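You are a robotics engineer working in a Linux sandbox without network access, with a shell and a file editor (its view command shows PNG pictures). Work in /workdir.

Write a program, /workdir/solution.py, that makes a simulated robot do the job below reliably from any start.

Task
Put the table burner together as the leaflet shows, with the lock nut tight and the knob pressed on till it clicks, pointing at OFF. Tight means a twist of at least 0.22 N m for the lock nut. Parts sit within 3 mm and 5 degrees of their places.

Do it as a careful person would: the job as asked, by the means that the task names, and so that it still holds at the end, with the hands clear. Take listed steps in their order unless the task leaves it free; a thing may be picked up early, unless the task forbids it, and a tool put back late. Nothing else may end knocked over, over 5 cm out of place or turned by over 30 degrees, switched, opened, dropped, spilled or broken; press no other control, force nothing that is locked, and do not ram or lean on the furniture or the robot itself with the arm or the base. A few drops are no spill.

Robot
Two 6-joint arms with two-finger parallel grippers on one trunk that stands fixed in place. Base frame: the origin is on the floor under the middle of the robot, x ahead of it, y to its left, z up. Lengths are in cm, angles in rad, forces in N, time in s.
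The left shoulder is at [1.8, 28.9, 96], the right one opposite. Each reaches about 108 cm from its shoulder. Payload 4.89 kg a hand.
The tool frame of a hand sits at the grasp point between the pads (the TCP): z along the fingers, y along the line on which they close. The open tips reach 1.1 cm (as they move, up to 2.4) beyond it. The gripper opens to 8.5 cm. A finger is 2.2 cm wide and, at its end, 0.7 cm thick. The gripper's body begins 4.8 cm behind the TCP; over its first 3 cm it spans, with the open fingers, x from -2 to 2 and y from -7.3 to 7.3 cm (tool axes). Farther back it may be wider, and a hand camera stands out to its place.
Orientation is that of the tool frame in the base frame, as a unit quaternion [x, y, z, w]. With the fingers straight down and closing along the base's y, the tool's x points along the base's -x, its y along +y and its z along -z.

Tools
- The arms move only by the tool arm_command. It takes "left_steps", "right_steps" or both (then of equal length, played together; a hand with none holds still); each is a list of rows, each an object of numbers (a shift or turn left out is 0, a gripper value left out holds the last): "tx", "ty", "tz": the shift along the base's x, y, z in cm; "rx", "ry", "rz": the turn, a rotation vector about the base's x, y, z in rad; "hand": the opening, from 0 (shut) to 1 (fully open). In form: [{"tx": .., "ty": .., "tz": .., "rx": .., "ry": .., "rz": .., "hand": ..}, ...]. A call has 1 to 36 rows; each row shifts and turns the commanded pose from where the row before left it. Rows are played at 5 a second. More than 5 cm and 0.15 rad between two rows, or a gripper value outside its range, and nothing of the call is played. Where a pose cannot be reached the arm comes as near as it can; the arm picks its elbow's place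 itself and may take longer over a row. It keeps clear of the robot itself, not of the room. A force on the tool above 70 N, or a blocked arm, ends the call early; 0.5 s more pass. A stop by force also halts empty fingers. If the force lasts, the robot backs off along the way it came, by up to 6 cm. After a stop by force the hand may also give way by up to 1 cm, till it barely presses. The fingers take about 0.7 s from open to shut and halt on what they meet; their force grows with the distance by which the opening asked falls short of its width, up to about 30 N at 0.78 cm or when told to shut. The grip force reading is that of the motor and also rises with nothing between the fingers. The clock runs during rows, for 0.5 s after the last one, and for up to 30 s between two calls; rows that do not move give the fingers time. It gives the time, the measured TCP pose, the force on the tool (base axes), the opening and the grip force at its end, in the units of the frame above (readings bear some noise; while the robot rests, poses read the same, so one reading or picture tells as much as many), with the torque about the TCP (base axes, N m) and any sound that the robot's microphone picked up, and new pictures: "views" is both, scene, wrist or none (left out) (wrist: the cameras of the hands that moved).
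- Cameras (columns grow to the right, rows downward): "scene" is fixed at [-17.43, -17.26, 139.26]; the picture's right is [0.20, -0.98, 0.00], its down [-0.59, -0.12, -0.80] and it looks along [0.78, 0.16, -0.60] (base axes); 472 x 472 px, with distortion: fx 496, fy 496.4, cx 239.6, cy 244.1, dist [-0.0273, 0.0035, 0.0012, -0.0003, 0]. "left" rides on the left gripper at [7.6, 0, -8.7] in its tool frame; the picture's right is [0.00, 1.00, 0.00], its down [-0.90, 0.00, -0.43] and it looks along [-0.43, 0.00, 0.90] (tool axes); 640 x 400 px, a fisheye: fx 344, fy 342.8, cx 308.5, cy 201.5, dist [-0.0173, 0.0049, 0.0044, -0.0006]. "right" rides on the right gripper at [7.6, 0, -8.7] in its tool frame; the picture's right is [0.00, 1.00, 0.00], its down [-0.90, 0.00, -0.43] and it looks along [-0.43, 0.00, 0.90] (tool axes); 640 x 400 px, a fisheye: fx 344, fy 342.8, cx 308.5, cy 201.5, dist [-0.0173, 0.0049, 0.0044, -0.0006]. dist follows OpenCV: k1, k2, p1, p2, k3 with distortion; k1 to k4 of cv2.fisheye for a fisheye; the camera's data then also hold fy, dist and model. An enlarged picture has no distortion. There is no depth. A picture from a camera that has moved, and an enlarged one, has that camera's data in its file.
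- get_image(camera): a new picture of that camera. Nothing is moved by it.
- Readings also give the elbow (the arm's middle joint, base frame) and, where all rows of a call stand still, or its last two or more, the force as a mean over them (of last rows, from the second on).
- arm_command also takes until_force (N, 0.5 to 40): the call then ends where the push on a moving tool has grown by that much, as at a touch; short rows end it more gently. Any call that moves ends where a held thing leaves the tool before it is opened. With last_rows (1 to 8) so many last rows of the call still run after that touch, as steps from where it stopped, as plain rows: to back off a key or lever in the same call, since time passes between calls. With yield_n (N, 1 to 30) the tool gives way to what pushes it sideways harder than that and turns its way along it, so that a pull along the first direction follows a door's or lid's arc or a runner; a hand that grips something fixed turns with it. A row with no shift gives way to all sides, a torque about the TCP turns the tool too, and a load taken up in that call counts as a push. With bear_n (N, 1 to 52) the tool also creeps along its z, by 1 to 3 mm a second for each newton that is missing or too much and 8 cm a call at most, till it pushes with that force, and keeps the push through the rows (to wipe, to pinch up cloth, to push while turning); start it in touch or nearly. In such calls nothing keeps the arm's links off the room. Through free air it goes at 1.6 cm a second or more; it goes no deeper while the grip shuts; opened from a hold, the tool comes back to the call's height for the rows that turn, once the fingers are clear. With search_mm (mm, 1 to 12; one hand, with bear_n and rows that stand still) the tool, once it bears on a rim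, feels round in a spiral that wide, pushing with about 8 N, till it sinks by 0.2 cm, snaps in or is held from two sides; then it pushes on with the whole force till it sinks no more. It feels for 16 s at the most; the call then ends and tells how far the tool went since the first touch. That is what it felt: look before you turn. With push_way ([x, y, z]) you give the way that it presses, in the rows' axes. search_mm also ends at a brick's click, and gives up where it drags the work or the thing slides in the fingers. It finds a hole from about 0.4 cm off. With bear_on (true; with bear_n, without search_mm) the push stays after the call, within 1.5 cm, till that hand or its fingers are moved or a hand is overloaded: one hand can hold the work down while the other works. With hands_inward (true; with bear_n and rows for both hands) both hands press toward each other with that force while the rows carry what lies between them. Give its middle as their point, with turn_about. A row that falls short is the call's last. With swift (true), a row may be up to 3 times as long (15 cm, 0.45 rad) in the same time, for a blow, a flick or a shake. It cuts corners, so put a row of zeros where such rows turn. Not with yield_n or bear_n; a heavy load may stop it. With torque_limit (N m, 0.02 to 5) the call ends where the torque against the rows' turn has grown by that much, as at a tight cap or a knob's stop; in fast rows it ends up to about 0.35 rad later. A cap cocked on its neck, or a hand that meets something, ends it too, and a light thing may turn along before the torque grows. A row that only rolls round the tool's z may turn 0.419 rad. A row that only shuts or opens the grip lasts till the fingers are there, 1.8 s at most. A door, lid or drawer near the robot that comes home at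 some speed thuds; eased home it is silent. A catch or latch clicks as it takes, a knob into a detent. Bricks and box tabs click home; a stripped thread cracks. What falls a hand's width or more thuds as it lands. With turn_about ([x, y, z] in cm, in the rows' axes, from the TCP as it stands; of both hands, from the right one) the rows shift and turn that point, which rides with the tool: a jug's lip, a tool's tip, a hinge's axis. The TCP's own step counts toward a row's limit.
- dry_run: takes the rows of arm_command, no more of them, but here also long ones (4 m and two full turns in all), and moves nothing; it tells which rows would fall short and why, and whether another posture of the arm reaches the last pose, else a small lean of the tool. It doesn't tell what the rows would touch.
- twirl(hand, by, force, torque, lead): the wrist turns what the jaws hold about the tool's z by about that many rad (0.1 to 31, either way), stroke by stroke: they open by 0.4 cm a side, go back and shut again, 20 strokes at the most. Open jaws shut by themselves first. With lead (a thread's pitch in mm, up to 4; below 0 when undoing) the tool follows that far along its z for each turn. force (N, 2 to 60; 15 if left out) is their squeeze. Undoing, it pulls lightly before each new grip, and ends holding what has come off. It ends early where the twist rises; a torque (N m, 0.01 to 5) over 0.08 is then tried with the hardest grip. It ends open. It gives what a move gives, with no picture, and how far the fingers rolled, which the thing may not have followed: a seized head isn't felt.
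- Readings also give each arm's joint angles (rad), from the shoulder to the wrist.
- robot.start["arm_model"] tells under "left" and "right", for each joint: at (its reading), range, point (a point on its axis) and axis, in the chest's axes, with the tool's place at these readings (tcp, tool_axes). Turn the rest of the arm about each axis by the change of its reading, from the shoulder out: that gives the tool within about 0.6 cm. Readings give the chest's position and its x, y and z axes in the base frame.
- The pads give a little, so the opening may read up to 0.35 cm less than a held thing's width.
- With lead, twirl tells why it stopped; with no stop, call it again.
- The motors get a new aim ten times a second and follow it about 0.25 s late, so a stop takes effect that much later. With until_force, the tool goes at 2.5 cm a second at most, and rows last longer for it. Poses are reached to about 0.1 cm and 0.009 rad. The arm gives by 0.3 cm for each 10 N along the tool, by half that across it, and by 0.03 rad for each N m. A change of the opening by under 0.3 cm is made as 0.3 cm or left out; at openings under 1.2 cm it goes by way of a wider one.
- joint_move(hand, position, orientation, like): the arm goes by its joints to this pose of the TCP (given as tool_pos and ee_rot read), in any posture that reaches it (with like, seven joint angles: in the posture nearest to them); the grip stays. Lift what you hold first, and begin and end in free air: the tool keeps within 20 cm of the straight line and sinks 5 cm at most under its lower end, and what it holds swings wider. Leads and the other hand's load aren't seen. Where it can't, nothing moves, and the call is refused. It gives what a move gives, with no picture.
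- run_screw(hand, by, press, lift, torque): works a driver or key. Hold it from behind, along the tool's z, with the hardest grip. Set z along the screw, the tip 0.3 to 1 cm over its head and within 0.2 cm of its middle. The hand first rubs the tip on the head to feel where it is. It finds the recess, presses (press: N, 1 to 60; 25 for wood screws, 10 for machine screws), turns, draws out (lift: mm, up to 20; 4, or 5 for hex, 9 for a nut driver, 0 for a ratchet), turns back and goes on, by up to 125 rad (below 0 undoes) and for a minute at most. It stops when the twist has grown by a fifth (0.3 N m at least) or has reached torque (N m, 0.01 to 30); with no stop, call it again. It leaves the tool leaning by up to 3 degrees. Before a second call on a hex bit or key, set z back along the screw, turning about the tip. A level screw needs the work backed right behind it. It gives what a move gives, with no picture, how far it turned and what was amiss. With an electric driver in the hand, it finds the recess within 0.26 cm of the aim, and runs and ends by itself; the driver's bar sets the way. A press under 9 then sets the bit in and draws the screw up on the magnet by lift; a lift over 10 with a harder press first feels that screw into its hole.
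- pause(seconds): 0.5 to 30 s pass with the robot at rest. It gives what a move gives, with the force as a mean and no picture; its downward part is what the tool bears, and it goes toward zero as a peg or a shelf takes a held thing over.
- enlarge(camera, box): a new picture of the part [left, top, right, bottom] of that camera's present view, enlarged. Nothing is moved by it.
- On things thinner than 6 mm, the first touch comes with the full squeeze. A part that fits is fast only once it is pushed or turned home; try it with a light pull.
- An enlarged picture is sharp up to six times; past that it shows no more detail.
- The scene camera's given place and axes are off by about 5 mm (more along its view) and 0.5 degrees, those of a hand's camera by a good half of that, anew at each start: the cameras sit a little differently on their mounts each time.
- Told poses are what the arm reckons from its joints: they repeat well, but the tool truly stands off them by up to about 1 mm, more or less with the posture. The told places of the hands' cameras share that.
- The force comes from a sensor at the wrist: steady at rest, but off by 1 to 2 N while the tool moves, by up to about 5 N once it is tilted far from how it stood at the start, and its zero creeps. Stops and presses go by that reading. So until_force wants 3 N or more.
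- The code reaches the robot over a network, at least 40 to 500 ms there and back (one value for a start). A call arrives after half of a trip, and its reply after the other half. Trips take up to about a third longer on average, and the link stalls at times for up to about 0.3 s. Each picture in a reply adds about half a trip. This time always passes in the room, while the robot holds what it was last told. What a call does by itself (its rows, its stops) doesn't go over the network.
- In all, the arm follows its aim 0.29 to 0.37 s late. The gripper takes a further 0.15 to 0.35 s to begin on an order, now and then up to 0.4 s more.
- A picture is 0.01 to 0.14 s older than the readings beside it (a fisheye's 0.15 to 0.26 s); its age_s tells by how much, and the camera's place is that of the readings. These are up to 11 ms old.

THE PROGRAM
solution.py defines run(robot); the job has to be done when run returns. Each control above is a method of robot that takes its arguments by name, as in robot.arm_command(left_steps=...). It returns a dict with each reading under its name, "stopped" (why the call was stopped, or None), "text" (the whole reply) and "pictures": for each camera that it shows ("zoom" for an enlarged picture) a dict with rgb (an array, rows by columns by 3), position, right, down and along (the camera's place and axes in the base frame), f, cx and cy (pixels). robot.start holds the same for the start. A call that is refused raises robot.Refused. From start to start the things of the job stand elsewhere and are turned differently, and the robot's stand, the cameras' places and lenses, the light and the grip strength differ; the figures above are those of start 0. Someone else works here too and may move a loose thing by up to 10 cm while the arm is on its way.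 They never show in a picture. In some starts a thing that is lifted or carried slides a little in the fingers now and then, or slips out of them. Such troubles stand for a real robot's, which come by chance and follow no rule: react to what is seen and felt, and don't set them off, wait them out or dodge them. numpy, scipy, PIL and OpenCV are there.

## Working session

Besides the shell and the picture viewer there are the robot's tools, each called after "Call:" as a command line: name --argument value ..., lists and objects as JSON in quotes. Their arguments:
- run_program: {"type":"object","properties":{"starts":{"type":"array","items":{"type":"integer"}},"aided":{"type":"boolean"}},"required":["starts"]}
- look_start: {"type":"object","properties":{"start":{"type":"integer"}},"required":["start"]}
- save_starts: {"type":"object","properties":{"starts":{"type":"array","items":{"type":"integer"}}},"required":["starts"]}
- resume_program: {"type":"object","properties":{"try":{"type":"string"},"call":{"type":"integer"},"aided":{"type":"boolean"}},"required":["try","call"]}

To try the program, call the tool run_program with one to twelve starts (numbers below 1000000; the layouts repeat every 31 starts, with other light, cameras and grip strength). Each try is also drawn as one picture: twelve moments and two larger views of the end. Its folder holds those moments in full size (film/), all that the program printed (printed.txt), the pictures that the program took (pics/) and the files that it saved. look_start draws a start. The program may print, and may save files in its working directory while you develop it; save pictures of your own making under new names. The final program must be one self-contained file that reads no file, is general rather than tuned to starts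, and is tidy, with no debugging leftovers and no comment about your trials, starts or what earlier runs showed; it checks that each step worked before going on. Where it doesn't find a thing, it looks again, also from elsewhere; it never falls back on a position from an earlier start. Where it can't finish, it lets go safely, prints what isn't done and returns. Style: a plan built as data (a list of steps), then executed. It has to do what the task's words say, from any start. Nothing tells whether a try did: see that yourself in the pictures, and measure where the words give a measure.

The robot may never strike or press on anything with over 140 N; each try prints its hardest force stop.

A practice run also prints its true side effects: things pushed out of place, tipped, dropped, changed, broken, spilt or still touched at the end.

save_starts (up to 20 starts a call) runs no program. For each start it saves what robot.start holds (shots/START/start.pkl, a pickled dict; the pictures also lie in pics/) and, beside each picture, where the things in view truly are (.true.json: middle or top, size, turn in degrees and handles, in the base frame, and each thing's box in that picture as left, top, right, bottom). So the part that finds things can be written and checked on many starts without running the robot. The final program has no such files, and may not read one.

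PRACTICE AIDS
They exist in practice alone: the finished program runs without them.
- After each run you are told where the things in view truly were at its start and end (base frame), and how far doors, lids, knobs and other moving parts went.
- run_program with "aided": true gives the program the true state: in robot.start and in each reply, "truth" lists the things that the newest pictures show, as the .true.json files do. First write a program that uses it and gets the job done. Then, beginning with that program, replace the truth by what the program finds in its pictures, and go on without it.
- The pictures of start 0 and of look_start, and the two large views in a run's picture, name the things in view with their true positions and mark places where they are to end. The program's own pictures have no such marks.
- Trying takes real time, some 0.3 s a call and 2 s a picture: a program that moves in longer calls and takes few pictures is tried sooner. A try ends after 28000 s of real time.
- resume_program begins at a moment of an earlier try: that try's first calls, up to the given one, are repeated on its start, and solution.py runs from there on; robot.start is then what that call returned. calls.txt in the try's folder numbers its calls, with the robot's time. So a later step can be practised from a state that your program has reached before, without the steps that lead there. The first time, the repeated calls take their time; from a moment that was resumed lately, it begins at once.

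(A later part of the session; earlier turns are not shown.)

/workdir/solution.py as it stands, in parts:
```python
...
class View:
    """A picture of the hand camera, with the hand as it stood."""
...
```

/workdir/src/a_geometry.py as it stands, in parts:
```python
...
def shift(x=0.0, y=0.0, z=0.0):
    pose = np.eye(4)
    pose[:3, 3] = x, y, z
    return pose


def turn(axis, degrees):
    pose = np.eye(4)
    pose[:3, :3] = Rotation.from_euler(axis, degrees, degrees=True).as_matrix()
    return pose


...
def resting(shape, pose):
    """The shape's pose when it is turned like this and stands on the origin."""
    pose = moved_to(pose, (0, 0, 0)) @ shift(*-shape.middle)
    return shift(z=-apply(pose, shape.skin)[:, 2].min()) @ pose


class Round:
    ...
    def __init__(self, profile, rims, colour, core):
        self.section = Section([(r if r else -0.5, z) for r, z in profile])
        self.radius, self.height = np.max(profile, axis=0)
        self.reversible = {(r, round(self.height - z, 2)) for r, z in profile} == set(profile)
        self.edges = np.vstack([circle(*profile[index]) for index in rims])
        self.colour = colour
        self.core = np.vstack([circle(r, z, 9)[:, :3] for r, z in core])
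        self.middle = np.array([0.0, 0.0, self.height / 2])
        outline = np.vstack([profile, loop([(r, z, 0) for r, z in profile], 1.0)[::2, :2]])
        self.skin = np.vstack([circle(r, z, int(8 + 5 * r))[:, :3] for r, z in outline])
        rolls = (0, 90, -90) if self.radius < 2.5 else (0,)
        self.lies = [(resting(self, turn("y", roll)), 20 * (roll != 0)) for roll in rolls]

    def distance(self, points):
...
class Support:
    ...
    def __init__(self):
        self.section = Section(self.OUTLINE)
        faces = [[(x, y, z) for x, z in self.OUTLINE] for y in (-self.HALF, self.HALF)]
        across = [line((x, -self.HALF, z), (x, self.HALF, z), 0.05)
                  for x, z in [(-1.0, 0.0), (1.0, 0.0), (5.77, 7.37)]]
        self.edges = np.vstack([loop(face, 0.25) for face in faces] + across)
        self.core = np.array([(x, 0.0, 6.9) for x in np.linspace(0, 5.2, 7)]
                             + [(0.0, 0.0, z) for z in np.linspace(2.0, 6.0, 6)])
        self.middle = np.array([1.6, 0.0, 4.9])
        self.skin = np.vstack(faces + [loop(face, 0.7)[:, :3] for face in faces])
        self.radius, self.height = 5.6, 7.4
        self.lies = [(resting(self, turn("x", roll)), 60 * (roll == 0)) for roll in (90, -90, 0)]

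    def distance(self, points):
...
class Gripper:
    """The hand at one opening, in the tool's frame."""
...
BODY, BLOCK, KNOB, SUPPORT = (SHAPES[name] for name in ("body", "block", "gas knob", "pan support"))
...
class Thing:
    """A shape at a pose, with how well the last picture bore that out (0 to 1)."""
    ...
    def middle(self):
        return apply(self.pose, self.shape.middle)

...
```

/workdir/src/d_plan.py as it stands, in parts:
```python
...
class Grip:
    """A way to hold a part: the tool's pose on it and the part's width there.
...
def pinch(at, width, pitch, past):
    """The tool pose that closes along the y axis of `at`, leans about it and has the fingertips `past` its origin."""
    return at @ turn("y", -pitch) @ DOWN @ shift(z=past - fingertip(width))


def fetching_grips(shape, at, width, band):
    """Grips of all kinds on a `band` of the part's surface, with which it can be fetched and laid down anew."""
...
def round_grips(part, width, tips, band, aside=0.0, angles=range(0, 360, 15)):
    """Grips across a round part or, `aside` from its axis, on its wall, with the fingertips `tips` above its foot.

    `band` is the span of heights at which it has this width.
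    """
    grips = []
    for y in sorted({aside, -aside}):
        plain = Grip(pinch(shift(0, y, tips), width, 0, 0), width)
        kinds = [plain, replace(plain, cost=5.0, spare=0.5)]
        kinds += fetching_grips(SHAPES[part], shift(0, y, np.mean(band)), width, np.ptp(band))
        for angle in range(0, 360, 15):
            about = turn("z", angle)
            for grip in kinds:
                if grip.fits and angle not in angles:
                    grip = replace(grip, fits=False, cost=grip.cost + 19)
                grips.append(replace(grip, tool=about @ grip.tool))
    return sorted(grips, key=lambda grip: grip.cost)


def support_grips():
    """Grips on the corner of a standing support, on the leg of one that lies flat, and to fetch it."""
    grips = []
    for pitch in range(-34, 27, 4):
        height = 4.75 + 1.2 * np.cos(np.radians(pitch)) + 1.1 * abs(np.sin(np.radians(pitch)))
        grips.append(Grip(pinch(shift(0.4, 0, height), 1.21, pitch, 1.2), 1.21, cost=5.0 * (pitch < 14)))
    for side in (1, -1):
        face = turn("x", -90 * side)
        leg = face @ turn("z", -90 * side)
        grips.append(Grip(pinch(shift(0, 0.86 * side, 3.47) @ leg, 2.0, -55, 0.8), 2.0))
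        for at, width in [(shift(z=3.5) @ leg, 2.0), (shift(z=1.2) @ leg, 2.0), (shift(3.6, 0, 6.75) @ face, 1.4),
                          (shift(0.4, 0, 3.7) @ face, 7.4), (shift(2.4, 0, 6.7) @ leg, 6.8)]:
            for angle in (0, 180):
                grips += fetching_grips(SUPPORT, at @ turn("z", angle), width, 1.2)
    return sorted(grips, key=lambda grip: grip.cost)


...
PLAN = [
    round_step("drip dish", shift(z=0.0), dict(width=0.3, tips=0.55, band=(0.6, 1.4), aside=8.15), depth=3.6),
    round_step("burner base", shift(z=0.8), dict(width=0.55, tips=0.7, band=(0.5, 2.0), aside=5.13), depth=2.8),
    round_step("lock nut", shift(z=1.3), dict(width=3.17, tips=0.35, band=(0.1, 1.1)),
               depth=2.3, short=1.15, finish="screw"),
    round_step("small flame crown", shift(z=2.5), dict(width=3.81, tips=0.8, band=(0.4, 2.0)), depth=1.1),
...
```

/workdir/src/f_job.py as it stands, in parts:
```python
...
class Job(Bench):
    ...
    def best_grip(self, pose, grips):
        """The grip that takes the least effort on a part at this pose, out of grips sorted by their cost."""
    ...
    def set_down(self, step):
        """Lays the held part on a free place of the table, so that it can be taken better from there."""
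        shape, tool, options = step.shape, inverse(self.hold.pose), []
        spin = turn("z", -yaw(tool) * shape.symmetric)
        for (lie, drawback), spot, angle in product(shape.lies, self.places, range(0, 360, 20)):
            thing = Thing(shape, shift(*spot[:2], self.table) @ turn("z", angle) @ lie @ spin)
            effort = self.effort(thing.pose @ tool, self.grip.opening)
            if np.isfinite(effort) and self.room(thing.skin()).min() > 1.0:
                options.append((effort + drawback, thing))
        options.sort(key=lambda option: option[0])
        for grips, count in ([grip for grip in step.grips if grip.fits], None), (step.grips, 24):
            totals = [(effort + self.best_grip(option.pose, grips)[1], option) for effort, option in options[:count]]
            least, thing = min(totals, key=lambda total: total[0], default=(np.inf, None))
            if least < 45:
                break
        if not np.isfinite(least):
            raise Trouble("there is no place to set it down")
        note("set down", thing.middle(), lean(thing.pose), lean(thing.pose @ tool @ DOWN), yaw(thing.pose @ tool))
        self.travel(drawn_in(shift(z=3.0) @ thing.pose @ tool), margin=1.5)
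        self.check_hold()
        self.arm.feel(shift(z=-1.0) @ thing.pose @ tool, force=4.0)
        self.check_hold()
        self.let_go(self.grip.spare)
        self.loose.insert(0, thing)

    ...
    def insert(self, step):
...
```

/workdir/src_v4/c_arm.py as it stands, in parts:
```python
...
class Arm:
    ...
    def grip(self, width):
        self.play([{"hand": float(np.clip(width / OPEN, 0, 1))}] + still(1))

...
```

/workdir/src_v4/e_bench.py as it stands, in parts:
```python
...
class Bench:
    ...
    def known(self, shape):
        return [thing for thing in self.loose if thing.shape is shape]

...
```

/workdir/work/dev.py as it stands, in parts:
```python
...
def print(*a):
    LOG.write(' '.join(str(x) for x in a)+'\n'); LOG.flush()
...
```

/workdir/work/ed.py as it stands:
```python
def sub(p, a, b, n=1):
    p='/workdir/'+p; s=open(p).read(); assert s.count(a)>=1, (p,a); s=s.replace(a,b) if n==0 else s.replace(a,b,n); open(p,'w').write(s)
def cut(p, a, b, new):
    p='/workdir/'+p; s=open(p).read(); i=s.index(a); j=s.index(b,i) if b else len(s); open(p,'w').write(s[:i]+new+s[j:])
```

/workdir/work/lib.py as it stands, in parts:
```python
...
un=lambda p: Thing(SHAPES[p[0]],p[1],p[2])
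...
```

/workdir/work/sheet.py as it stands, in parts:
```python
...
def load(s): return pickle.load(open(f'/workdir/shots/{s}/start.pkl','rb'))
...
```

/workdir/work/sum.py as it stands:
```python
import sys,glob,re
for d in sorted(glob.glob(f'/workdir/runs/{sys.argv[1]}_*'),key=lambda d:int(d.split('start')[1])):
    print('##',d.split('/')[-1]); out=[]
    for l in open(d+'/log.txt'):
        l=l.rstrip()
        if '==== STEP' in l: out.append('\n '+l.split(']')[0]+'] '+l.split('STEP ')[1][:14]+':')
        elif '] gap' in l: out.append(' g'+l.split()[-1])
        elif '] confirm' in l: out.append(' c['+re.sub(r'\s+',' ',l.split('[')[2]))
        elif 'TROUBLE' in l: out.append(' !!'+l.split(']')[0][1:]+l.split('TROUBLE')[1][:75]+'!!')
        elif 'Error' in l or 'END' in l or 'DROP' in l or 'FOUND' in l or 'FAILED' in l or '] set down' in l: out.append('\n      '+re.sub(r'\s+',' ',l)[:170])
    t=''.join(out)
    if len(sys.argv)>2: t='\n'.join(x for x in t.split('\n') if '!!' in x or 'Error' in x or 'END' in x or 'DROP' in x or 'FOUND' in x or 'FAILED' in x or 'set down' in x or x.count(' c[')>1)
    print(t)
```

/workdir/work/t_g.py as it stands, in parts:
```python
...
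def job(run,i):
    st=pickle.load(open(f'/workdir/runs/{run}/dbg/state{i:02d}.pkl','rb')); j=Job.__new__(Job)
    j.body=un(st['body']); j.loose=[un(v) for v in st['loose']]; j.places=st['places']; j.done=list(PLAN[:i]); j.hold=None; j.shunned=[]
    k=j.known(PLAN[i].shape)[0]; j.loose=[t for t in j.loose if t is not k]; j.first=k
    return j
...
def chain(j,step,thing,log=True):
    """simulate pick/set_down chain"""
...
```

View /workdir/work/a.png

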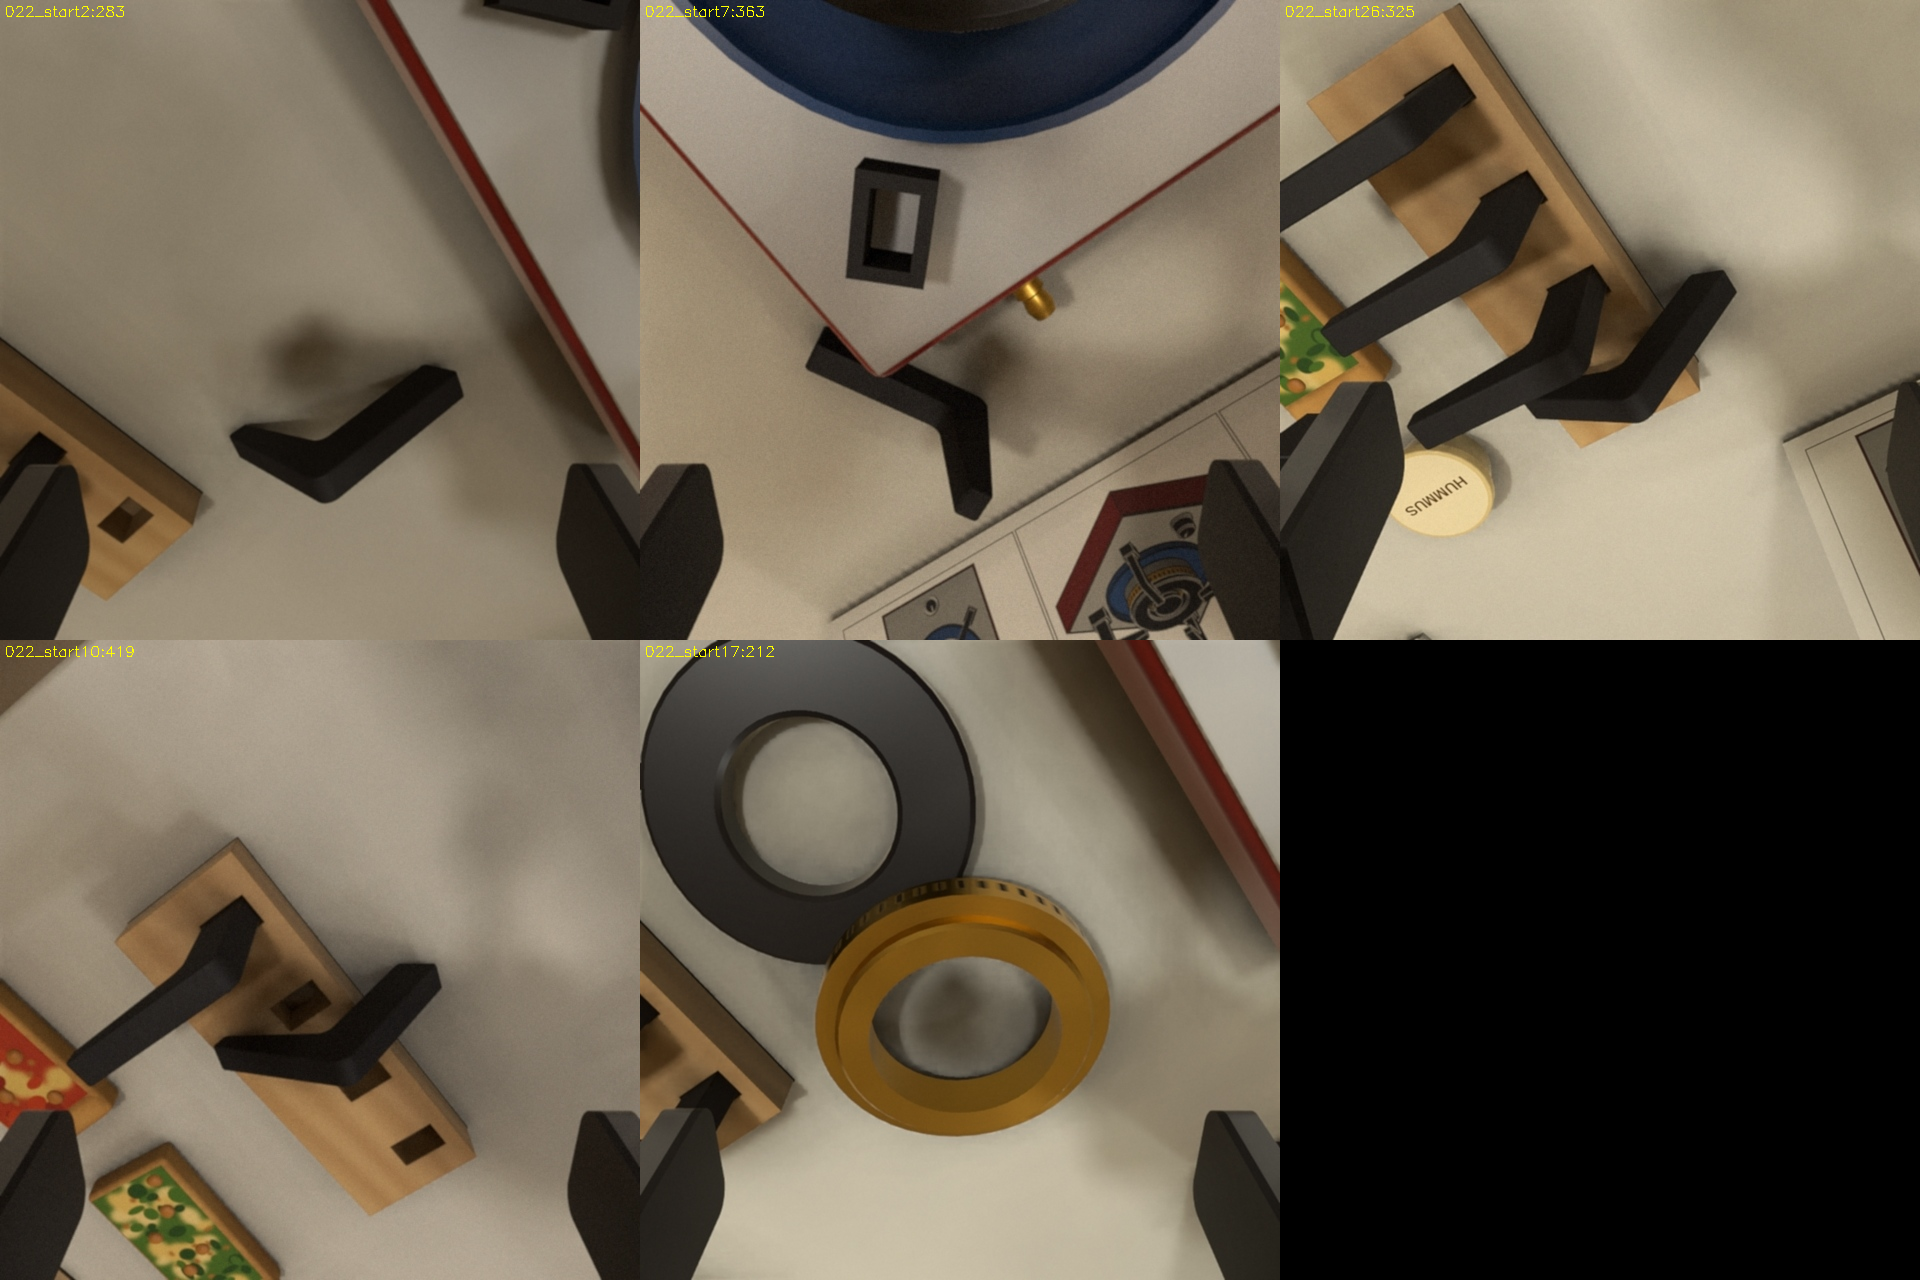

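```bash
cd /workdir; python3 - <<'E'
import sys; sys.path.insert(0,'/workdir/work')
from ed import *
A='src/a_geometry.py'; C='src/c_arm.py'; D='src/d_plan.py'; E='src/e_bench.py'; F='src/f_job.py'
sub(A,'''        rolls = (0, 90, -90) if self.radius < 2.5 else (0,)
        self.lies = [(resting(self, turn("y", roll)), 20 * (roll != 0)) for roll in rolls]
''','''        self.lies = [(resting(self, turn("y", roll)), (10 + 5 * self.radius) * (roll != 0)) for roll in (0, 90, -90)]
''')
sub(A,'''        self.lies = [(resting(self, turn("x", roll)), 60 * (roll == 0)) for roll in (90, -90, 0)]
''','''        self.lies = [(resting(self, turn(axis, angle)), drawback)
                     for axis, angle, drawback in [("x", 90, 0), ("x", -90, 0), ("y", 53, 0), ("y", -90, 25)]]
''')
sub(D,'''    for side in (1, -1):
        face''','''    for x, z in [(0.1, 6.4), (3.6, 6.75), (0.0, 3.5)]:
        grips += fetching_grips(SUPPORT, shift(x, 0, z), 1.21, 0.0)
    for side in (1, -1):
        face''')
E
cat > work/t_x.py <<'E'
import sys; sys.path.insert(0,'/workdir/work')
from t_g import *
for run,(i,pose,loose) in pickle.load(open('/workdir/work/stuck.pkl','rb')).items():
    j=job(run,i); j.loose=[un(t) for t in loose]; o,n=chain(j,PLAN[i],Thing(PLAN[i].shape,pose)); print(run,n,' '.join(o))
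def go(run,i,mid,T):
    j=job(run,i); step=PLAN[i]
    th=Thing(step.shape,shift(*(mid or j.first.middle()[:2]),j.table)@resting(step.shape,T)); o,n=chain(j,step,th); print(run,step.part,mid,n,' '.join(o))
for i in (0,1,5,6):
    go('022_start2',i,None,turn('x',180)); go('022_start2',i,None,turn('x',90))
for a in range(0,360,45):
  for T in (turn('y',53),turn('y',-90),turn('y',180)): go('022_start2',9,(77,-5),turn('z',a)@T)
E
python3 work/t_x.py
```

```text
import 2.9816057682037354 [384, 3168, 6696, 8160, 7728, 6240, 5664, 8208, 3136, 3136, 3136, 3136]
022_start2 1 grip(w1.2 fits 0 cost 21 eff 22 tilt 6 yaw -15 0.0s) down([ 77. -11.  76.] lean 53 0.4s) grip(w1.2 fits 1 cost 0 eff 3 tilt 27 yaw 0 0.0s)
022_start7 3 grip(w1.4 fits 0 cost 46 eff 48 tilt 1 yaw 26 0.2s) down([31.  2. 77.] lean 90 1.3s) grip(w1.4 fits 0 cost 25 eff 30 tilt 45 yaw -10 0.0s) down([77. -7. 75.] lean 90 0.3s) grip(w2.0 fits 0 cost 21 eff 22 tilt 0 yaw 10 0.0s) down([77. -7. 75.] lean 90 0.1s) grip(w2.0 fits 1 cost 0 eff 7 tilt 55 yaw -50 0.0s)
022_start26 1 grip(w1.2 fits 0 cost 24 eff 29 tilt 23 yaw -5 0.1s) down([76. -9. 76.] lean 53 0.3s) grip(w1.2 fits 1 cost 0 eff 3 tilt 27 yaw 0 0.0s)
022_start10 1 grip(w1.2 fits 0 cost 21 eff 22 tilt 6 yaw -18 0.0s) down([33.  3. 77.] lean 53 0.3s) grip(w1.2 fits 1 cost 0 eff 3 tilt 27 yaw 0 0.0s)
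022_start17 2 grip(w2.1 fits 0 cost 61 eff 66 tilt 38 yaw 45 0.2s) down([34.  1. 80.] lean 90 4.0s) grip(w2.1 fits 0 cost 21 eff 27 tilt 45 yaw 40 0.1s) down([34.  1. 75.] lean 0 1.5s) grip(w2.1 fits 1 cost 0 eff 0 tilt 0 yaw -5 0.0s)
022_start2 drip dish None None NO GRIP
022_start2 drip dish None None NO GRIP
022_start2 burner base None None NO GRIP
022_start2 burner base None 1 grip(w0.6 fits 0 cost 25 eff 32 tilt 47 yaw 90 0.1s) down([34.  4. 75.] lean 0 1.7s) grip(w0.6 fits 1 cost 0 eff 1 tilt 0 yaw -5 0.1s)
022_start2 large flame crown None 2 grip(w2.1 fits 0 cost 63 eff 69 tilt 45 yaw -45 0.5s) down([34.  4. 80.] lean 90 6.0s) grip(w2.1 fits 0 cost 21 eff 27 tilt 45 yaw 40 0.1s) down([34.  4. 75.] lean 0 0.8s) grip(w2.1 fits 1 cost 0 eff 1 tilt 0 yaw -5 0.0s)
022_start2 large flame crown None 1 grip(w2.1 fits 0 cost 21 eff 28 tilt 45 yaw 90 0.2s) down([34.  4. 75.] lean 0 1.7s) grip(w2.1 fits 1 cost 0 eff 1 tilt 0 yaw -5 0.1s)
022_start2 enamel ring None 2 grip(w2.9 fits 0 cost 65 eff 71 tilt 45 yaw -60 0.5s) down([ 29. -15.  80.] lean 90 3.5s) grip(w2.9 fits 0 cost 23 eff 29 tilt 45 yaw -60 0.1s) down([ 29. -15.  75.] lean 0 2.0s) grip(w2.9 fits 1 cost 0 eff 0 tilt 0 yaw 0 0.1s)
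022_start2 enamel ring None 1 grip(w2.9 fits 0 cost 23 eff 30 tilt 45 yaw 90 0.2s) down([ 77. -11.  75.] lean 0 2.1s) grip(w2.9 fits 1 cost 0 eff 0 tilt 0 yaw -5 0.1s)
022_start2 pan support (77, -5) 1 grip(w1.2 fits 0 cost 21 eff 22 tilt 7 yaw 0 0.0s) down([ 77. -11.  76.] lean 53 0.6s) grip(w1.2 fits 1 cost 0 eff 3 tilt 27 yaw 0 0.0s)
022_start2 pan support (77, -5) 1 grip(w1.4 fits 0 cost 25 eff 31 tilt 45 yaw -90 0.1s) down([34.  4. 75.] lean 90 0.2s) grip(w2.0 fits 1 cost 0 eff 9 tilt 55 yaw -130 0.0s)
022_start2 pan support (77, -5) 1 grip(w2.0 fits 0 cost 25 eff 31 tilt 45 yaw 90 0.1s) down([ 77. -11.  75.] lean 90 0.1s) grip(w2.0 fits 1 cost 0 eff 7 tilt 55 yaw -90 0.0s)
022_start2 pan support (77, -5) 1 grip(w1.2 fits 0 cost 21 eff 22 tilt 7 yaw 45 0.0s) down([ 77. -11.  76.] lean 53 0.5s) grip(w1.2 fits 1 cost 0 eff 3 tilt 27 yaw 0 0.0s)
022_start2 pan support (77, -5) 1 grip(w1.4 fits 0 cost 25 eff 30 tilt 45 yaw -45 0.1s) down([34.  4. 75.] lean 90 0.2s) grip(w2.0 fits 1 cost 0 eff 9 tilt 55 yaw -130 0.0s)
022_start2 pan support (77, -5) 1 grip(w2.0 fits 0 cost 25 eff 31 tilt 45 yaw -45 0.1s) down([ 77. -11.  75.] lean 90 0.1s) grip(w2.0 fits 1 cost 0 eff 7 tilt 55 yaw -90 0.0s)
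022_start2 pan support (77, -5) 0 grip(w1.2 fits 1 cost 0 eff 4 tilt 27 yaw 90 0.0s)
022_start2 pan support (77, -5) 2 grip(w1.4 fits 0 cost 46 eff 46 tilt 0 yaw 0 0.1s) down([ 29. -15.  77.] lean 90 2.0s) grip(w1.4 fits 0 cost 25 eff 31 tilt 45 yaw 10 0.0s) down([34.  4. 75.] lean 90 0.2s) grip(w2.0 fits 1 cost 0 eff 9 tilt 55 yaw -130 0.0s)
022_start2 pan support (77, -5) 2 grip(w1.2 fits 0 cost 50 eff 56 tilt 45 yaw 90 0.1s) down([ 29. -15.  77.] lean 90 1.8s) grip(w1.4 fits 0 cost 25 eff 32 tilt 45 yaw -90 0.1s) down([ 29. -15.  75.] lean 90 0.2s) grip(w2.0 fits 1 cost 0 eff 7 tilt 55 yaw -50 0.0s)
022_start2 pan support (77, -5) 0 grip(w1.2 fits 1 cost 0 eff 5 tilt 27 yaw 135 0.0s)
022_start2 pan support (77, -5) 2 grip(w1.4 fits 0 cost 25 eff 32 tilt 45 yaw -135 0.1s) down([ 77. -11.  75.] lean 90 0.5s) grip(w2.0 fits 0 cost 21 eff 22 tilt 0 yaw 10 0.0s) down([ 77. -11.  75.] lean 90 0.2s) grip(w2.0 fits 1 cost 0 eff 7 tilt 55 yaw -70 0.0s)
022_start2 pan support (77, -5) 1 grip(w2.0 fits 0 cost 25 eff 32 tilt 45 yaw -135 0.1s) down([34.  4. 75.] lean 90 0.1s) grip(w2.0 fits 1 cost 0 eff 7 tilt 55 yaw -50 0.0s)
022_start2 pan support (77, -5) None NO GRIP
022_start2 pan support (77, -5) 2 grip(w1.4 fits 0 cost 25 eff 31 tilt 45 yaw -90 0.1s) down([ 77. -11.  75.] lean 90 0.5s) grip(w2.0 fits 0 cost 21 eff 22 tilt 0 yaw 10 0.0s) down([ 77. -11.  75.] lean 90 0.2s) grip(w2.0 fits 1 cost 0 eff 7 tilt 55 yaw -70 0.0s)
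022_start2 pan support (77, -5) 1 grip(w2.0 fits 0 cost 25 eff 31 tilt 45 yaw -90 0.1s) down([34.  4. 75.] lean 90 0.1s) grip(w2.0 fits 1 cost 0 eff 7 tilt 55 yaw -50 0.0s)
022_start2 pan support (77, -5) 0 grip(w1.2 fits 1 cost 0 eff 5 tilt 27 yaw -135 0.0s)
022_start2 pan support (77, -5) 2 grip(w1.4 fits 0 cost 25 eff 30 tilt 45 yaw -45 0.1s) down([ 77. -11.  75.] lean 90 0.5s) grip(w2.0 fits 0 cost 21 eff 22 tilt 0 yaw 10 0.0s) down([ 77. -11.  75.] lean 90 0.2s) grip(w2.0 fits 1 cost 0 eff 7 tilt 55 yaw -70 0.0s)
022_start2 pan support (77, -5) 1 grip(w2.0 fits 0 cost 25 eff 31 tilt 45 yaw -45 0.1s) down([34.  4. 75.] lean 90 0.1s) grip(w2.0 fits 1 cost 0 eff 7 tilt 55 yaw -50 0.0s)
022_start2 pan support (77, -5) 0 grip(w1.2 fits 1 cost 0 eff 4 tilt 27 yaw -90 0.0s)
022_start2 pan support (77, -5) 3 grip(w1.4 fits 0 cost 46 eff 46 tilt 0 yaw 0 0.1s) down([ 29. -15.  77.] lean 90 2.0s) grip(w1.4 fits 0 cost 25 eff 30 tilt 45 yaw 10 0.0s) down([ 77. -11.  75.] lean 90 0.5s) grip(w2.0 fits 0 cost 21 eff 22 tilt 0 yaw 10 0.0s) down([ 77. -11.  75.] lean 90 0.2s) grip(w2.0 fits 1 cost 0 eff 7 tilt 55 yaw -70 0.0s)
022_start2 pan support (77, -5) 2 grip(w1.2 fits 0 cost 50 eff 56 tilt 45 yaw -90 0.1s) down([ 29. -15.  77.] lean 90 1.9s) grip(w1.4 fits 0 cost 25 eff 32 tilt 45 yaw -90 0.1s) down([ 29. -15.  75.] lean 90 0.2s) grip(w2.0 fits 1 cost 0 eff 7 tilt 55 yaw -50 0.0s)
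022_start2 pan support (77, -5) 0 grip(w1.2 fits 1 cost 0 eff 4 tilt 27 yaw -45 0.0s)
022_start2 pan support (77, -5) 1 grip(w1.4 fits 0 cost 25 eff 32 tilt 45 yaw -135 0.1s) down([34.  4. 75.] lean 90 0.2s) grip(w2.0 fits 1 cost 0 eff 9 tilt 55 yaw -130 0.0s)
022_start2 pan support (77, -5) 1 grip(w2.0 fits 0 cost 25 eff 32 tilt 45 yaw -135 0.1s) down([ 77. -11.  75.] lean 90 0.1s) grip(w2.0 fits 1 cost 0 eff 7 tilt 55 yaw -90 0.0s)
```

```bash
cd /workdir; python3 - <<'E'
import sys; sys.path.insert(0,'/workdir/work')
from ed import *
A='src/a_geometry.py'; C='src/c_arm.py'; D='src/d_plan.py'; E='src/e_bench.py'; F='src/f_job.py'
cut(D,'    for x, z in [(0.1, 6.4)','    return sorted(grips, key=lambda grip: grip.cost)\n\n\n@dataclass(frozen=True, eq=False)\nclass Step','''    spots = [(shift(x, 0, z), 1.21, 0.0) for x, z in [(0.1, 6.4), (3.6, 6.75), (0.0, 3.5)]]
    for side in (1, -1):
        face = turn("x", -90 * side)
        leg = face @ turn("z", -90 * side)
        grips.append(Grip(pinch(shift(0, 0.86 * side, 3.47) @ leg, 2.0, -55, 0.8), 2.0))
        spots += [(shift(z=3.5) @ leg, 2.0, 1.2), (shift(z=1.2) @ leg, 2.0, 1.2), (shift(3.6, 0, 6.75) @ face, 1.4, 1.2),
                  (shift(0.4, 0, 3.7) @ face, 7.4, 1.2), (shift(2.4, 0, 6.7) @ leg, 6.8, 1.2)]
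    for (at, width, band), angle in product(spots, (0, 180)):
        grips += fetching_grips(SUPPORT, at @ turn("z", angle), width, band)
''')
sub(F,'''            totals = [(effort + self.best_grip(option.pose, grips)[1], option) for effort, option in options[:count]]
''','''            totals = [(effort + self.best_grip(shift(1.0) @ option.pose, grips)[1], option)
                      for effort, option in options[:count]]
''')
E
python3 work/t_x.py | cut -c1-260 | head -28; cat >> work/debug.py <<'E'
_MID = None
_carry2 = Job.carry_out
def _co2(self, step):
    global _MID
    if not _MID: return _carry2(self, step)
    import base64; d, point = _pk.loads(base64.b64decode(_MID)); _MID = None
    p = dict(d["picture"]); p["rgb"] = cv2.imdecode(d["png"], 1); view = View(p, d["mount"], Thing(Gripper(d["width"]), d["tool"]))
    first = self.known(step.shape)[0]; self.loose = [t for t in self.loose if t is not first]; _S.setdefault("drops", []).append(PLAN.index(step))
    def ov(step):
        del self.overview; self.doubtful, self.last_seen = True, np.array(point); return view
    self.overview = ov
    return _carry2(self, step)
Job.carry_out = _co2
E
cat > work/mid.py <<'E'
"""mid.py run step dropcall : resume inside a step, just after a drop"""
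import sys,pickle,base64,glob,os,re
run,i,n=sys.argv[1],int(sys.argv[2]),int(sys.argv[3])
os.system(f'/workdir/work/build.sh runs/{run}/dbg/state{i:02d}.pkl')
st=pickle.load(open(f'/workdir/runs/{run}/dbg/state{i:02d}.pkl','rb'))
v=min(k for k in (int(f[-7:-4]) for f in glob.glob(f'/workdir/runs/{run}/dbg/view*.pkl')) if k>st['call'])
d=pickle.load(open(f'/workdir/runs/{run}/dbg/view{v:03d}.pkl','rb')); d['truth']=None
l=[x for x in open(f'/workdir/runs/{run}/log.txt') if x.startswith(f'[{n} ') and 'DROP' in x][0]
p=[float(x) for x in re.findall(r'\[([^\]]*)\]',l)[1].split()]
open('/workdir/solution.py','a').write('_MID = %r\n'%base64.b64encode(pickle.dumps((d,p)))); print(v,p)
E
python3 work/mid.py 022_start17 5 202; sed -n 200,205p runs/022_start17/calls.txt | cut -c1-200
```

```text
import 5.288365602493286 [384, 3168, 6696, 8160, 7728, 6240, 5664, 8208, 3678, 3678, 3678, 3678]
022_start2 1 grip(w1.2 fits 0 cost 21 eff 22 tilt 6 yaw -15 0.1s) down([ 77. -11.  76.] lean 53 0.4s) grip(w1.2 fits 1 cost 0 eff 4 tilt 27 yaw -20 0.0s)
022_start7 3 grip(w1.4 fits 0 cost 46 eff 48 tilt 1 yaw 26 0.2s) down([31.  2. 77.] lean 90 1.8s) grip(w1.4 fits 0 cost 25 eff 30 tilt 45 yaw -10 0.1s) down([77. -7. 75.] lean 90 0.5s) grip(w2.0 fits 0 cost 21 eff 22 tilt 0 yaw 10 0.0s) down([77. -7. 75.] lean
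022_start26 1 grip(w1.2 fits 0 cost 24 eff 29 tilt 23 yaw -5 0.2s) down([76. -9. 76.] lean 53 0.4s) grip(w1.2 fits 1 cost 0 eff 3 tilt 27 yaw 0 0.0s)
022_start10 1 grip(w1.2 fits 0 cost 21 eff 22 tilt 6 yaw -18 0.0s) down([33.  3. 77.] lean 53 0.4s) grip(w1.2 fits 1 cost 0 eff 3 tilt 27 yaw 0 0.0s)
022_start17 2 grip(w2.1 fits 0 cost 61 eff 66 tilt 38 yaw 45 0.3s) down([34.  1. 80.] lean 90 5.3s) grip(w2.1 fits 0 cost 21 eff 27 tilt 45 yaw 40 0.1s) down([34.  1. 75.] lean 0 2.2s) grip(w2.1 fits 1 cost 0 eff 0 tilt 0 yaw -5 0.1s)
022_start2 drip dish None None NO GRIP
022_start2 drip dish None None NO GRIP
022_start2 burner base None None NO GRIP
022_start2 burner base None 1 grip(w0.6 fits 0 cost 25 eff 32 tilt 47 yaw 90 0.1s) down([34.  4. 75.] lean 0 1.4s) grip(w0.6 fits 1 cost 0 eff 1 tilt 0 yaw -5 0.1s)
022_start2 large flame crown None 2 grip(w2.1 fits 0 cost 63 eff 69 tilt 45 yaw -45 0.5s) down([34.  4. 80.] lean 90 6.1s) grip(w2.1 fits 0 cost 21 eff 27 tilt 45 yaw 40 0.1s) down([34.  4. 75.] lean 0 1.6s) grip(w2.1 fits 1 cost 0 eff 1 tilt 0 yaw -5 0.1s)
022_start2 large flame crown None 1 grip(w2.1 fits 0 cost 21 eff 28 tilt 45 yaw 90 0.5s) down([34.  4. 75.] lean 0 1.9s) grip(w2.1 fits 1 cost 0 eff 1 tilt 0 yaw -5 0.1s)
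022_start2 enamel ring None 2 grip(w2.9 fits 0 cost 65 eff 71 tilt 45 yaw -60 0.5s) down([ 29. -15.  80.] lean 90 3.3s) grip(w2.9 fits 0 cost 23 eff 29 tilt 45 yaw -60 0.1s) down([ 29. -15.  75.] lean 0 1.8s) grip(w2.9 fits 1 cost 0 eff 0 tilt 0 yaw 0 0.0s)
022_start2 enamel ring None 1 grip(w2.9 fits 0 cost 23 eff 30 tilt 45 yaw 90 0.2s) down([ 77. -11.  75.] lean 0 1.9s) grip(w2.9 fits 1 cost 0 eff 0 tilt 0 yaw -5 0.1s)
022_start2 pan support (77, -5) 1 grip(w1.2 fits 0 cost 21 eff 22 tilt 7 yaw 0 0.0s) down([ 77. -11.  76.] lean 53 0.5s) grip(w1.2 fits 1 cost 0 eff 4 tilt 27 yaw -20 0.0s)
022_start2 pan support (77, -5) 1 grip(w1.4 fits 0 cost 25 eff 31 tilt 45 yaw -90 0.1s) down([34.  4. 75.] lean 90 0.2s) grip(w2.0 fits 1 cost 0 eff 9 tilt 55 yaw -130 0.0s)
022_start2 pan support (77, -5) 1 grip(w2.0 fits 0 cost 25 eff 31 tilt 45 yaw 90 0.1s) down([ 77. -11.  75.] lean 90 0.1s) grip(w2.0 fits 1 cost 0 eff 7 tilt 55 yaw -90 0.0s)
022_start2 pan support (77, -5) 1 grip(w1.2 fits 0 cost 21 eff 22 tilt 7 yaw 45 0.0s) down([ 77. -11.  76.] lean 53 0.5s) grip(w1.2 fits 1 cost 0 eff 4 tilt 27 yaw -20 0.0s)
022_start2 pan support (77, -5) 1 grip(w1.4 fits 0 cost 25 eff 30 tilt 45 yaw -45 0.1s) down([34.  4. 75.] lean 90 0.2s) grip(w2.0 fits 1 cost 0 eff 9 tilt 55 yaw -130 0.0s)
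022_start2 pan support (77, -5) 1 grip(w2.0 fits 0 cost 25 eff 31 tilt 45 yaw -45 0.1s) down([ 77. -11.  75.] lean 90 0.1s) grip(w2.0 fits 1 cost 0 eff 7 tilt 55 yaw -90 0.0s)
022_start2 pan support (77, -5) 0 grip(w1.2 fits 1 cost 0 eff 4 tilt 27 yaw 90 0.0s)
022_start2 pan support (77, -5) 2 grip(w1.4 fits 0 cost 46 eff 46 tilt 0 yaw 0 0.1s) down([ 29. -15.  77.] lean 90 1.9s) grip(w1.4 fits 0 cost 25 eff 31 tilt 45 yaw 10 0.0s) down([34.  4. 75.] lean 90 0.2s) grip(w2.0 fits 1 cost 0 eff 9 tilt 55 yaw -130 0.0s)
022_start2 pan support (77, -5) 2 grip(w1.2 fits 0 cost 50 eff 56 tilt 45 yaw 90 0.1s) down([ 29. -15.  77.] lean 90 1.7s) grip(w1.4 fits 0 cost 25 eff 32 tilt 45 yaw -90 0.1s) down([ 29. -15.  75.] lean 90 0.2s) grip(w2.0 fits 1 cost 0 eff 7 tilt 55 yaw -50 0
022_start2 pan support (77, -5) 0 grip(w1.2 fits 1 cost 0 eff 5 tilt 27 yaw 135 0.0s)
022_start2 pan support (77, -5) 2 grip(w1.4 fits 0 cost 25 eff 32 tilt 45 yaw -135 0.1s) down([ 77. -11.  75.] lean 90 0.4s) grip(w2.0 fits 0 cost 21 eff 22 tilt 0 yaw 10 0.0s) down([ 77. -11.  75.] lean 90 0.2s) grip(w2.0 fits 1 cost 0 eff 7 tilt 55 yaw -70 0
022_start2 pan support (77, -5) 1 grip(w2.0 fits 0 cost 25 eff 32 tilt 45 yaw -135 0.1s) down([77.  4. 75.] lean 90 0.1s) grip(w2.0 fits 1 cost 0 eff 7 tilt 55 yaw -50 0.0s)
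022_start2 pan support (77, -5) 1 grip(w1.2 fits 0 cost 21 eff 22 tilt 7 yaw 0 0.0s) down([ 77. -11.  76.] lean 53 0.5s) grip(w1.2 fits 1 cost 0 eff 5 tilt 27 yaw 100 0.0s)
022_start2 pan support (77, -5) 2 grip(w1.4 fits 0 cost 25 eff 31 tilt 45 yaw -90 0.1s) down([ 77. -11.  75.] lean 90 0.4s) grip(w2.0 fits 0 cost 21 eff 22 tilt 0 yaw 10 0.0s) down([ 77. -11.  75.] lean 90 0.2s) grip(w2.0 fits 1 cost 0 eff 7 tilt 55 yaw -70 0.
resume at call 191
1719 solution.py
193 [59.36, -9.71, 91.81]
200 581.5 s enlarge
201 586.0 s arm_command
202 587.7 s arm_command
203 589.4 s arm_command
204 592.5 s arm_command
205 592.7 s get_image
```

Call:
resume_program --try "022_start17" --call 202 --aided true

```text
start 17: the program ran to its end; ended at 996 s after 196 calls; force stops 0; side effects: none; picture: runs/023_start17/film.png
truly, at the start (base frame, cm): burner body middle [57.3, -7.4, 78.8], turned 2.0 degrees; pan support middle [92.3, -16.4, 78.1], turned -179.0 degrees; pan support middle [92.2, -12.0, 78.1], turned -179.0 degrees; pan support middle [92.2, -7.6, 78.1], turned -179.0 degrees; pan support middle [92.1, -3.2, 78.1], turned -179.0 degrees; drip dish middle [34.4, 1.5, 74.7], turned -5.0 degrees; burner base middle [30.3, -15.8, 75.0], turned -11.0 degrees; small flame crown middle [73.7, -22.0, 75.0], turned -20.0 degrees; small enamel disc middle [81.7, -20.2, 74.7], turned 27.0 degrees; large flame crown middle [77.7, 4.3, 75.0], turned 1.0 degrees; enamel ring middle [79.5, -9.4, 74.7], turned 8.0 degrees; lock nut middle [40.7, -14.6, 74.6], turned 3.0 degrees; gas knob middle [40.2, -19.5, 75.1], turned 0.0 degrees; leaflet middle [56.8, 26.5, 87.3], turned -11.0 degrees
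truly, at the end (base frame, cm): burner body middle [57.3, -7.4, 78.8], turned 2.0 degrees; pan support middle [63.0, -11.7, 83.6], turned -43.0 degrees; pan support middle [62.7, -0.4, 83.6], turned 47.0 degrees; pan support middle [51.8, -12.0, 83.6], turned -133.0 degrees; pan support middle [51.4, -0.7, 83.6], turned 137.0 degrees; drip dish middle [57.3, -6.2, 80.7], turned -2.0 degrees; burner base middle [57.2, -6.2, 81.8], turned -10.0 degrees; small flame crown middle [57.2, -6.2, 83.5], turned -15.0 degrees; small enamel disc middle [57.2, -6.3, 84.6], turned -42.0 degrees; large flame crown middle [57.2, -6.2, 83.1], turned 27.0 degrees; enamel ring middle [57.2, -6.2, 84.3], turned 5.0 degrees; lock nut middle [57.2, -6.2, 81.9], turned -61.0 degrees; gas knob middle [57.6, -19.0, 81.4], turned 1.0 degrees; leaflet middle [56.8, 26.5, 87.3], turned -11.0 degrees
The enamel ring: a move was stopped in row 7 (right hand): the held thing left the tool; the commanded pose is now the measured one
```

```bash
cd /workdir; python3 work/sum.py 023 x | cut -c1-330; python3 work/mid.py 022_start7 8 345
```

```text
## 023_start17
      [202 607s] FOUND [79.61 0.07 75.99] lean 171 0.81 ('TRUE', [79.6, 0.1, 75.9], 171)
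      [209 630s] set down [34.37 1.47 79.69] 90.00 45.30 40.58
      [213 649s] FOUND [34.37 1.47 79.69] lean 90 0.00 ('TRUE', [34.8, 1.4, 79.6], 90)
      [220 662s] set down [34.37 1.47 75.14] 0.00 38.80 0.00
      [224 677s] FOUND [34.37 1.47 75.14] lean 0 0.00 ('TRUE', [34.3, 1.4, 75.0], 0) g0.02 c[ 0.03 -0.06 -0.01 0.01 -0.01 -0. ] 0.91
 [243 712s] 6 enamel ring: !!251 729s a move was stopped in row 7 (right hand): the held thing left the tool; th!! g0.41 c[ 0.05 0.02 -0.05 0. -0.14 -0. ] 0.85
      [387 996s] END
resume at call 334
1719 solution.py
336 [57.66, 3.42, 90.71]
```

Call:
resume_program --try "022_start7" --call 345 --aided true

```text
start 7: the program ran to its end; ended at 1351 s after 178 calls; force stops 0; side effects: none; picture: runs/024_start7/film.png
truly, at the start (base frame, cm): burner body middle [55.4, -6.2, 78.8], turned 1.0 degrees; pan support middle [89.9, -6.3, 78.1], turned 174.0 degrees; pan support middle [90.3, -1.9, 78.1], turned 174.0 degrees; pan support middle [90.8, 2.5, 78.1], turned 174.0 degrees; pan support middle [91.2, 6.9, 78.1], turned 174.0 degrees; drip dish middle [31.1, 2.0, 74.7], turned 8.0 degrees; burner base middle [29.7, -17.5, 75.0], turned 19.0 degrees; small flame crown middle [71.7, -18.0, 75.0], turned 20.0 degrees; small enamel disc middle [85.3, -20.5, 74.7], turned -31.0 degrees; large flame crown middle [75.7, 6.0, 75.0], turned 0.0 degrees; enamel ring middle [76.6, -7.4, 74.7], turned -3.0 degrees; lock nut middle [40.3, -14.4, 74.6], turned -3.0 degrees; gas knob middle [40.2, -20.7, 75.1], turned 3.0 degrees; leaflet middle [58.0, 26.4, 87.3], turned 1.0 degrees
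truly, at the end (base frame, cm): burner body middle [55.4, -6.2, 78.8], turned 1.0 degrees; pan support middle [61.1, -10.5, 83.6], turned -44.0 degrees; pan support middle [61.0, 0.8, 83.6], turned 46.0 degrees; pan support middle [49.8, -10.6, 83.6], turned -134.0 degrees; pan support middle [49.7, 0.7, 83.7], turned 136.0 degrees; drip dish middle [55.4, -4.9, 80.7], turned 7.0 degrees; burner base middle [55.5, -4.9, 81.8], turned 50.0 degrees; small flame crown middle [55.4, -5.0, 83.5], turned 20.0 degrees; small enamel disc middle [55.4, -5.0, 84.6], turned -146.0 degrees; large flame crown middle [55.4, -4.9, 83.1], turned 15.0 degrees; enamel ring middle [55.4, -4.9, 84.3], turned -3.0 degrees; lock nut middle [55.4, -4.9, 81.9], turned -16.0 degrees; gas knob middle [55.5, -17.7, 81.4], turned -2.0 degrees; leaflet middle [58.0, 26.4, 87.3], turned 1.0 degrees
The pan support: a move was stopped in row 7 (right hand): the held thing left the tool; the commanded pose is now the measured one
```

```bash
cd /workdir; python3 work/sum.py 024 x | cut -c1-330; python3 work/mid.py 022_start26 8 308
```

```text
## 024_start7
      [353 900s] FOUND [67.49 9.81 76.45] lean 90 0.75 ('TRUE', [68.0, 8.7, 77.4], 90)
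      [360 939s] set down [31.13 2. 76.61] 90.00 0.39 -9.34
      [364 956s] FOUND [31.13 2. 76.61] lean 90 0.00 ('TRUE', [30.8, 0.8, 77.4], 90)
      [371 967s] set down [76.63 -7.45 74.61] 90.00 44.85 -81.69
      [375 982s] FOUND [76.63 -7.45 74.61] lean 90 0.00 ('TRUE', [75.3, -6.7, 74.6], 90)
      [382 995s] set down [76.63 -7.45 74.61] 90.00 0.18 -49.68
      [386 1006s] FOUND [76.63 -7.45 74.61] lean 90 0.00 ('TRUE', [76.4, -5.9, 74.6], 90) !!392 1018s a move was stopped in row 7 (right hand): the held thing left the tool; th!!
      [427 1154s] FOUND [76.37 -6.96 74.49] lean 92 0.71 ('TRUE', [76.2, -5.5, 74.6], 90) g1.78 g0.01 c[-0.1 0.05 0.03 0.42 0.77 0.41] 0.84
      [512 1351s] END
resume at call 297
1719 solution.py
299 [77.42, 6.03, 86.57]
```

Call:
resume_program --try "022_start26" --call 308 --aided true

```text
start 26: the program ran to its end; ended at 982 s after 112 calls; force stops 0; side effects: none; picture: runs/025_start26/film.png
truly, at the start (base frame, cm): burner body middle [55.6, -5.6, 78.8], turned 1.0 degrees; pan support middle [90.9, -6.2, 78.1], turned 175.0 degrees; pan support middle [91.2, -1.8, 78.1], turned 175.0 degrees; pan support middle [91.6, 2.6, 78.1], turned 175.0 degrees; pan support middle [91.9, 6.9, 78.1], turned 175.0 degrees; drip dish middle [30.8, 6.9, 74.7], turned 0.0 degrees; burner base middle [29.3, -17.5, 75.0], turned 5.0 degrees; small flame crown middle [73.7, -23.0, 75.0], turned -2.0 degrees; small enamel disc middle [86.3, -19.1, 74.7], turned 2.0 degrees; large flame crown middle [76.4, 5.2, 75.0], turned -9.0 degrees; enamel ring middle [75.9, -8.9, 74.7], turned 3.0 degrees; lock nut middle [40.1, -8.7, 74.6], turned -2.0 degrees; gas knob middle [39.5, -22.5, 75.1], turned -9.0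 degrees; leaflet middle [66.6, 26.2, 87.3], turned -4.0 degrees
truly, at the end (base frame, cm): burner body middle [55.6, -5.6, 78.8], turned 1.0 degrees; pan support middle [61.3, -10.0, 83.6], turned -44.0 degrees; pan support middle [61.2, 1.4, 83.6], turned 46.0 degrees; pan support middle [50.1, -10.1, 83.6], turned -134.0 degrees; pan support middle [49.9, 1.2, 83.6], turned 136.0 degrees; drip dish middle [55.6, -4.3, 80.7], turned 1.0 degrees; burner base middle [55.7, -4.3, 81.8], turned 2.0 degrees; small flame crown middle [55.6, -4.3, 83.5], turned -2.0 degrees; small enamel disc middle [55.6, -4.3, 84.6], turned 2.0 degrees; large flame crown middle [55.7, -4.4, 83.1], turned -9.0 degrees; enamel ring middle [55.7, -4.4, 84.3], turned -5.0 degrees; lock nut middle [55.6, -4.4, 81.9], turned -17.0 degrees; gas knob middle [55.8, -17.2, 81.4], turned 0.0 degrees; leaflet middle [66.6, 26.2, 87.3], turned -4.0 degrees
```

```bash
cd /workdir; python3 work/sum.py 025 x | cut -c1-330
```

```text
## 025_start26
      [313 748s] FOUND [89.17 6.2 77.54] lean 37 0.80 ('TRUE', [89.0, 6.0, 76.1], 36)
      [320 785s] set down [75.92 -8.75 76.48] 53.00 6.79 -0.30
      [324 796s] FOUND [75.92 -8.75 76.48] lean 53 0.00 ('TRUE', [75.4, -9.0, 75.0], 53) g-0.11 c[-0.06 0.01 -0.07 0.13 2.16 0.04] 0.90
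      [409 982s] END
```

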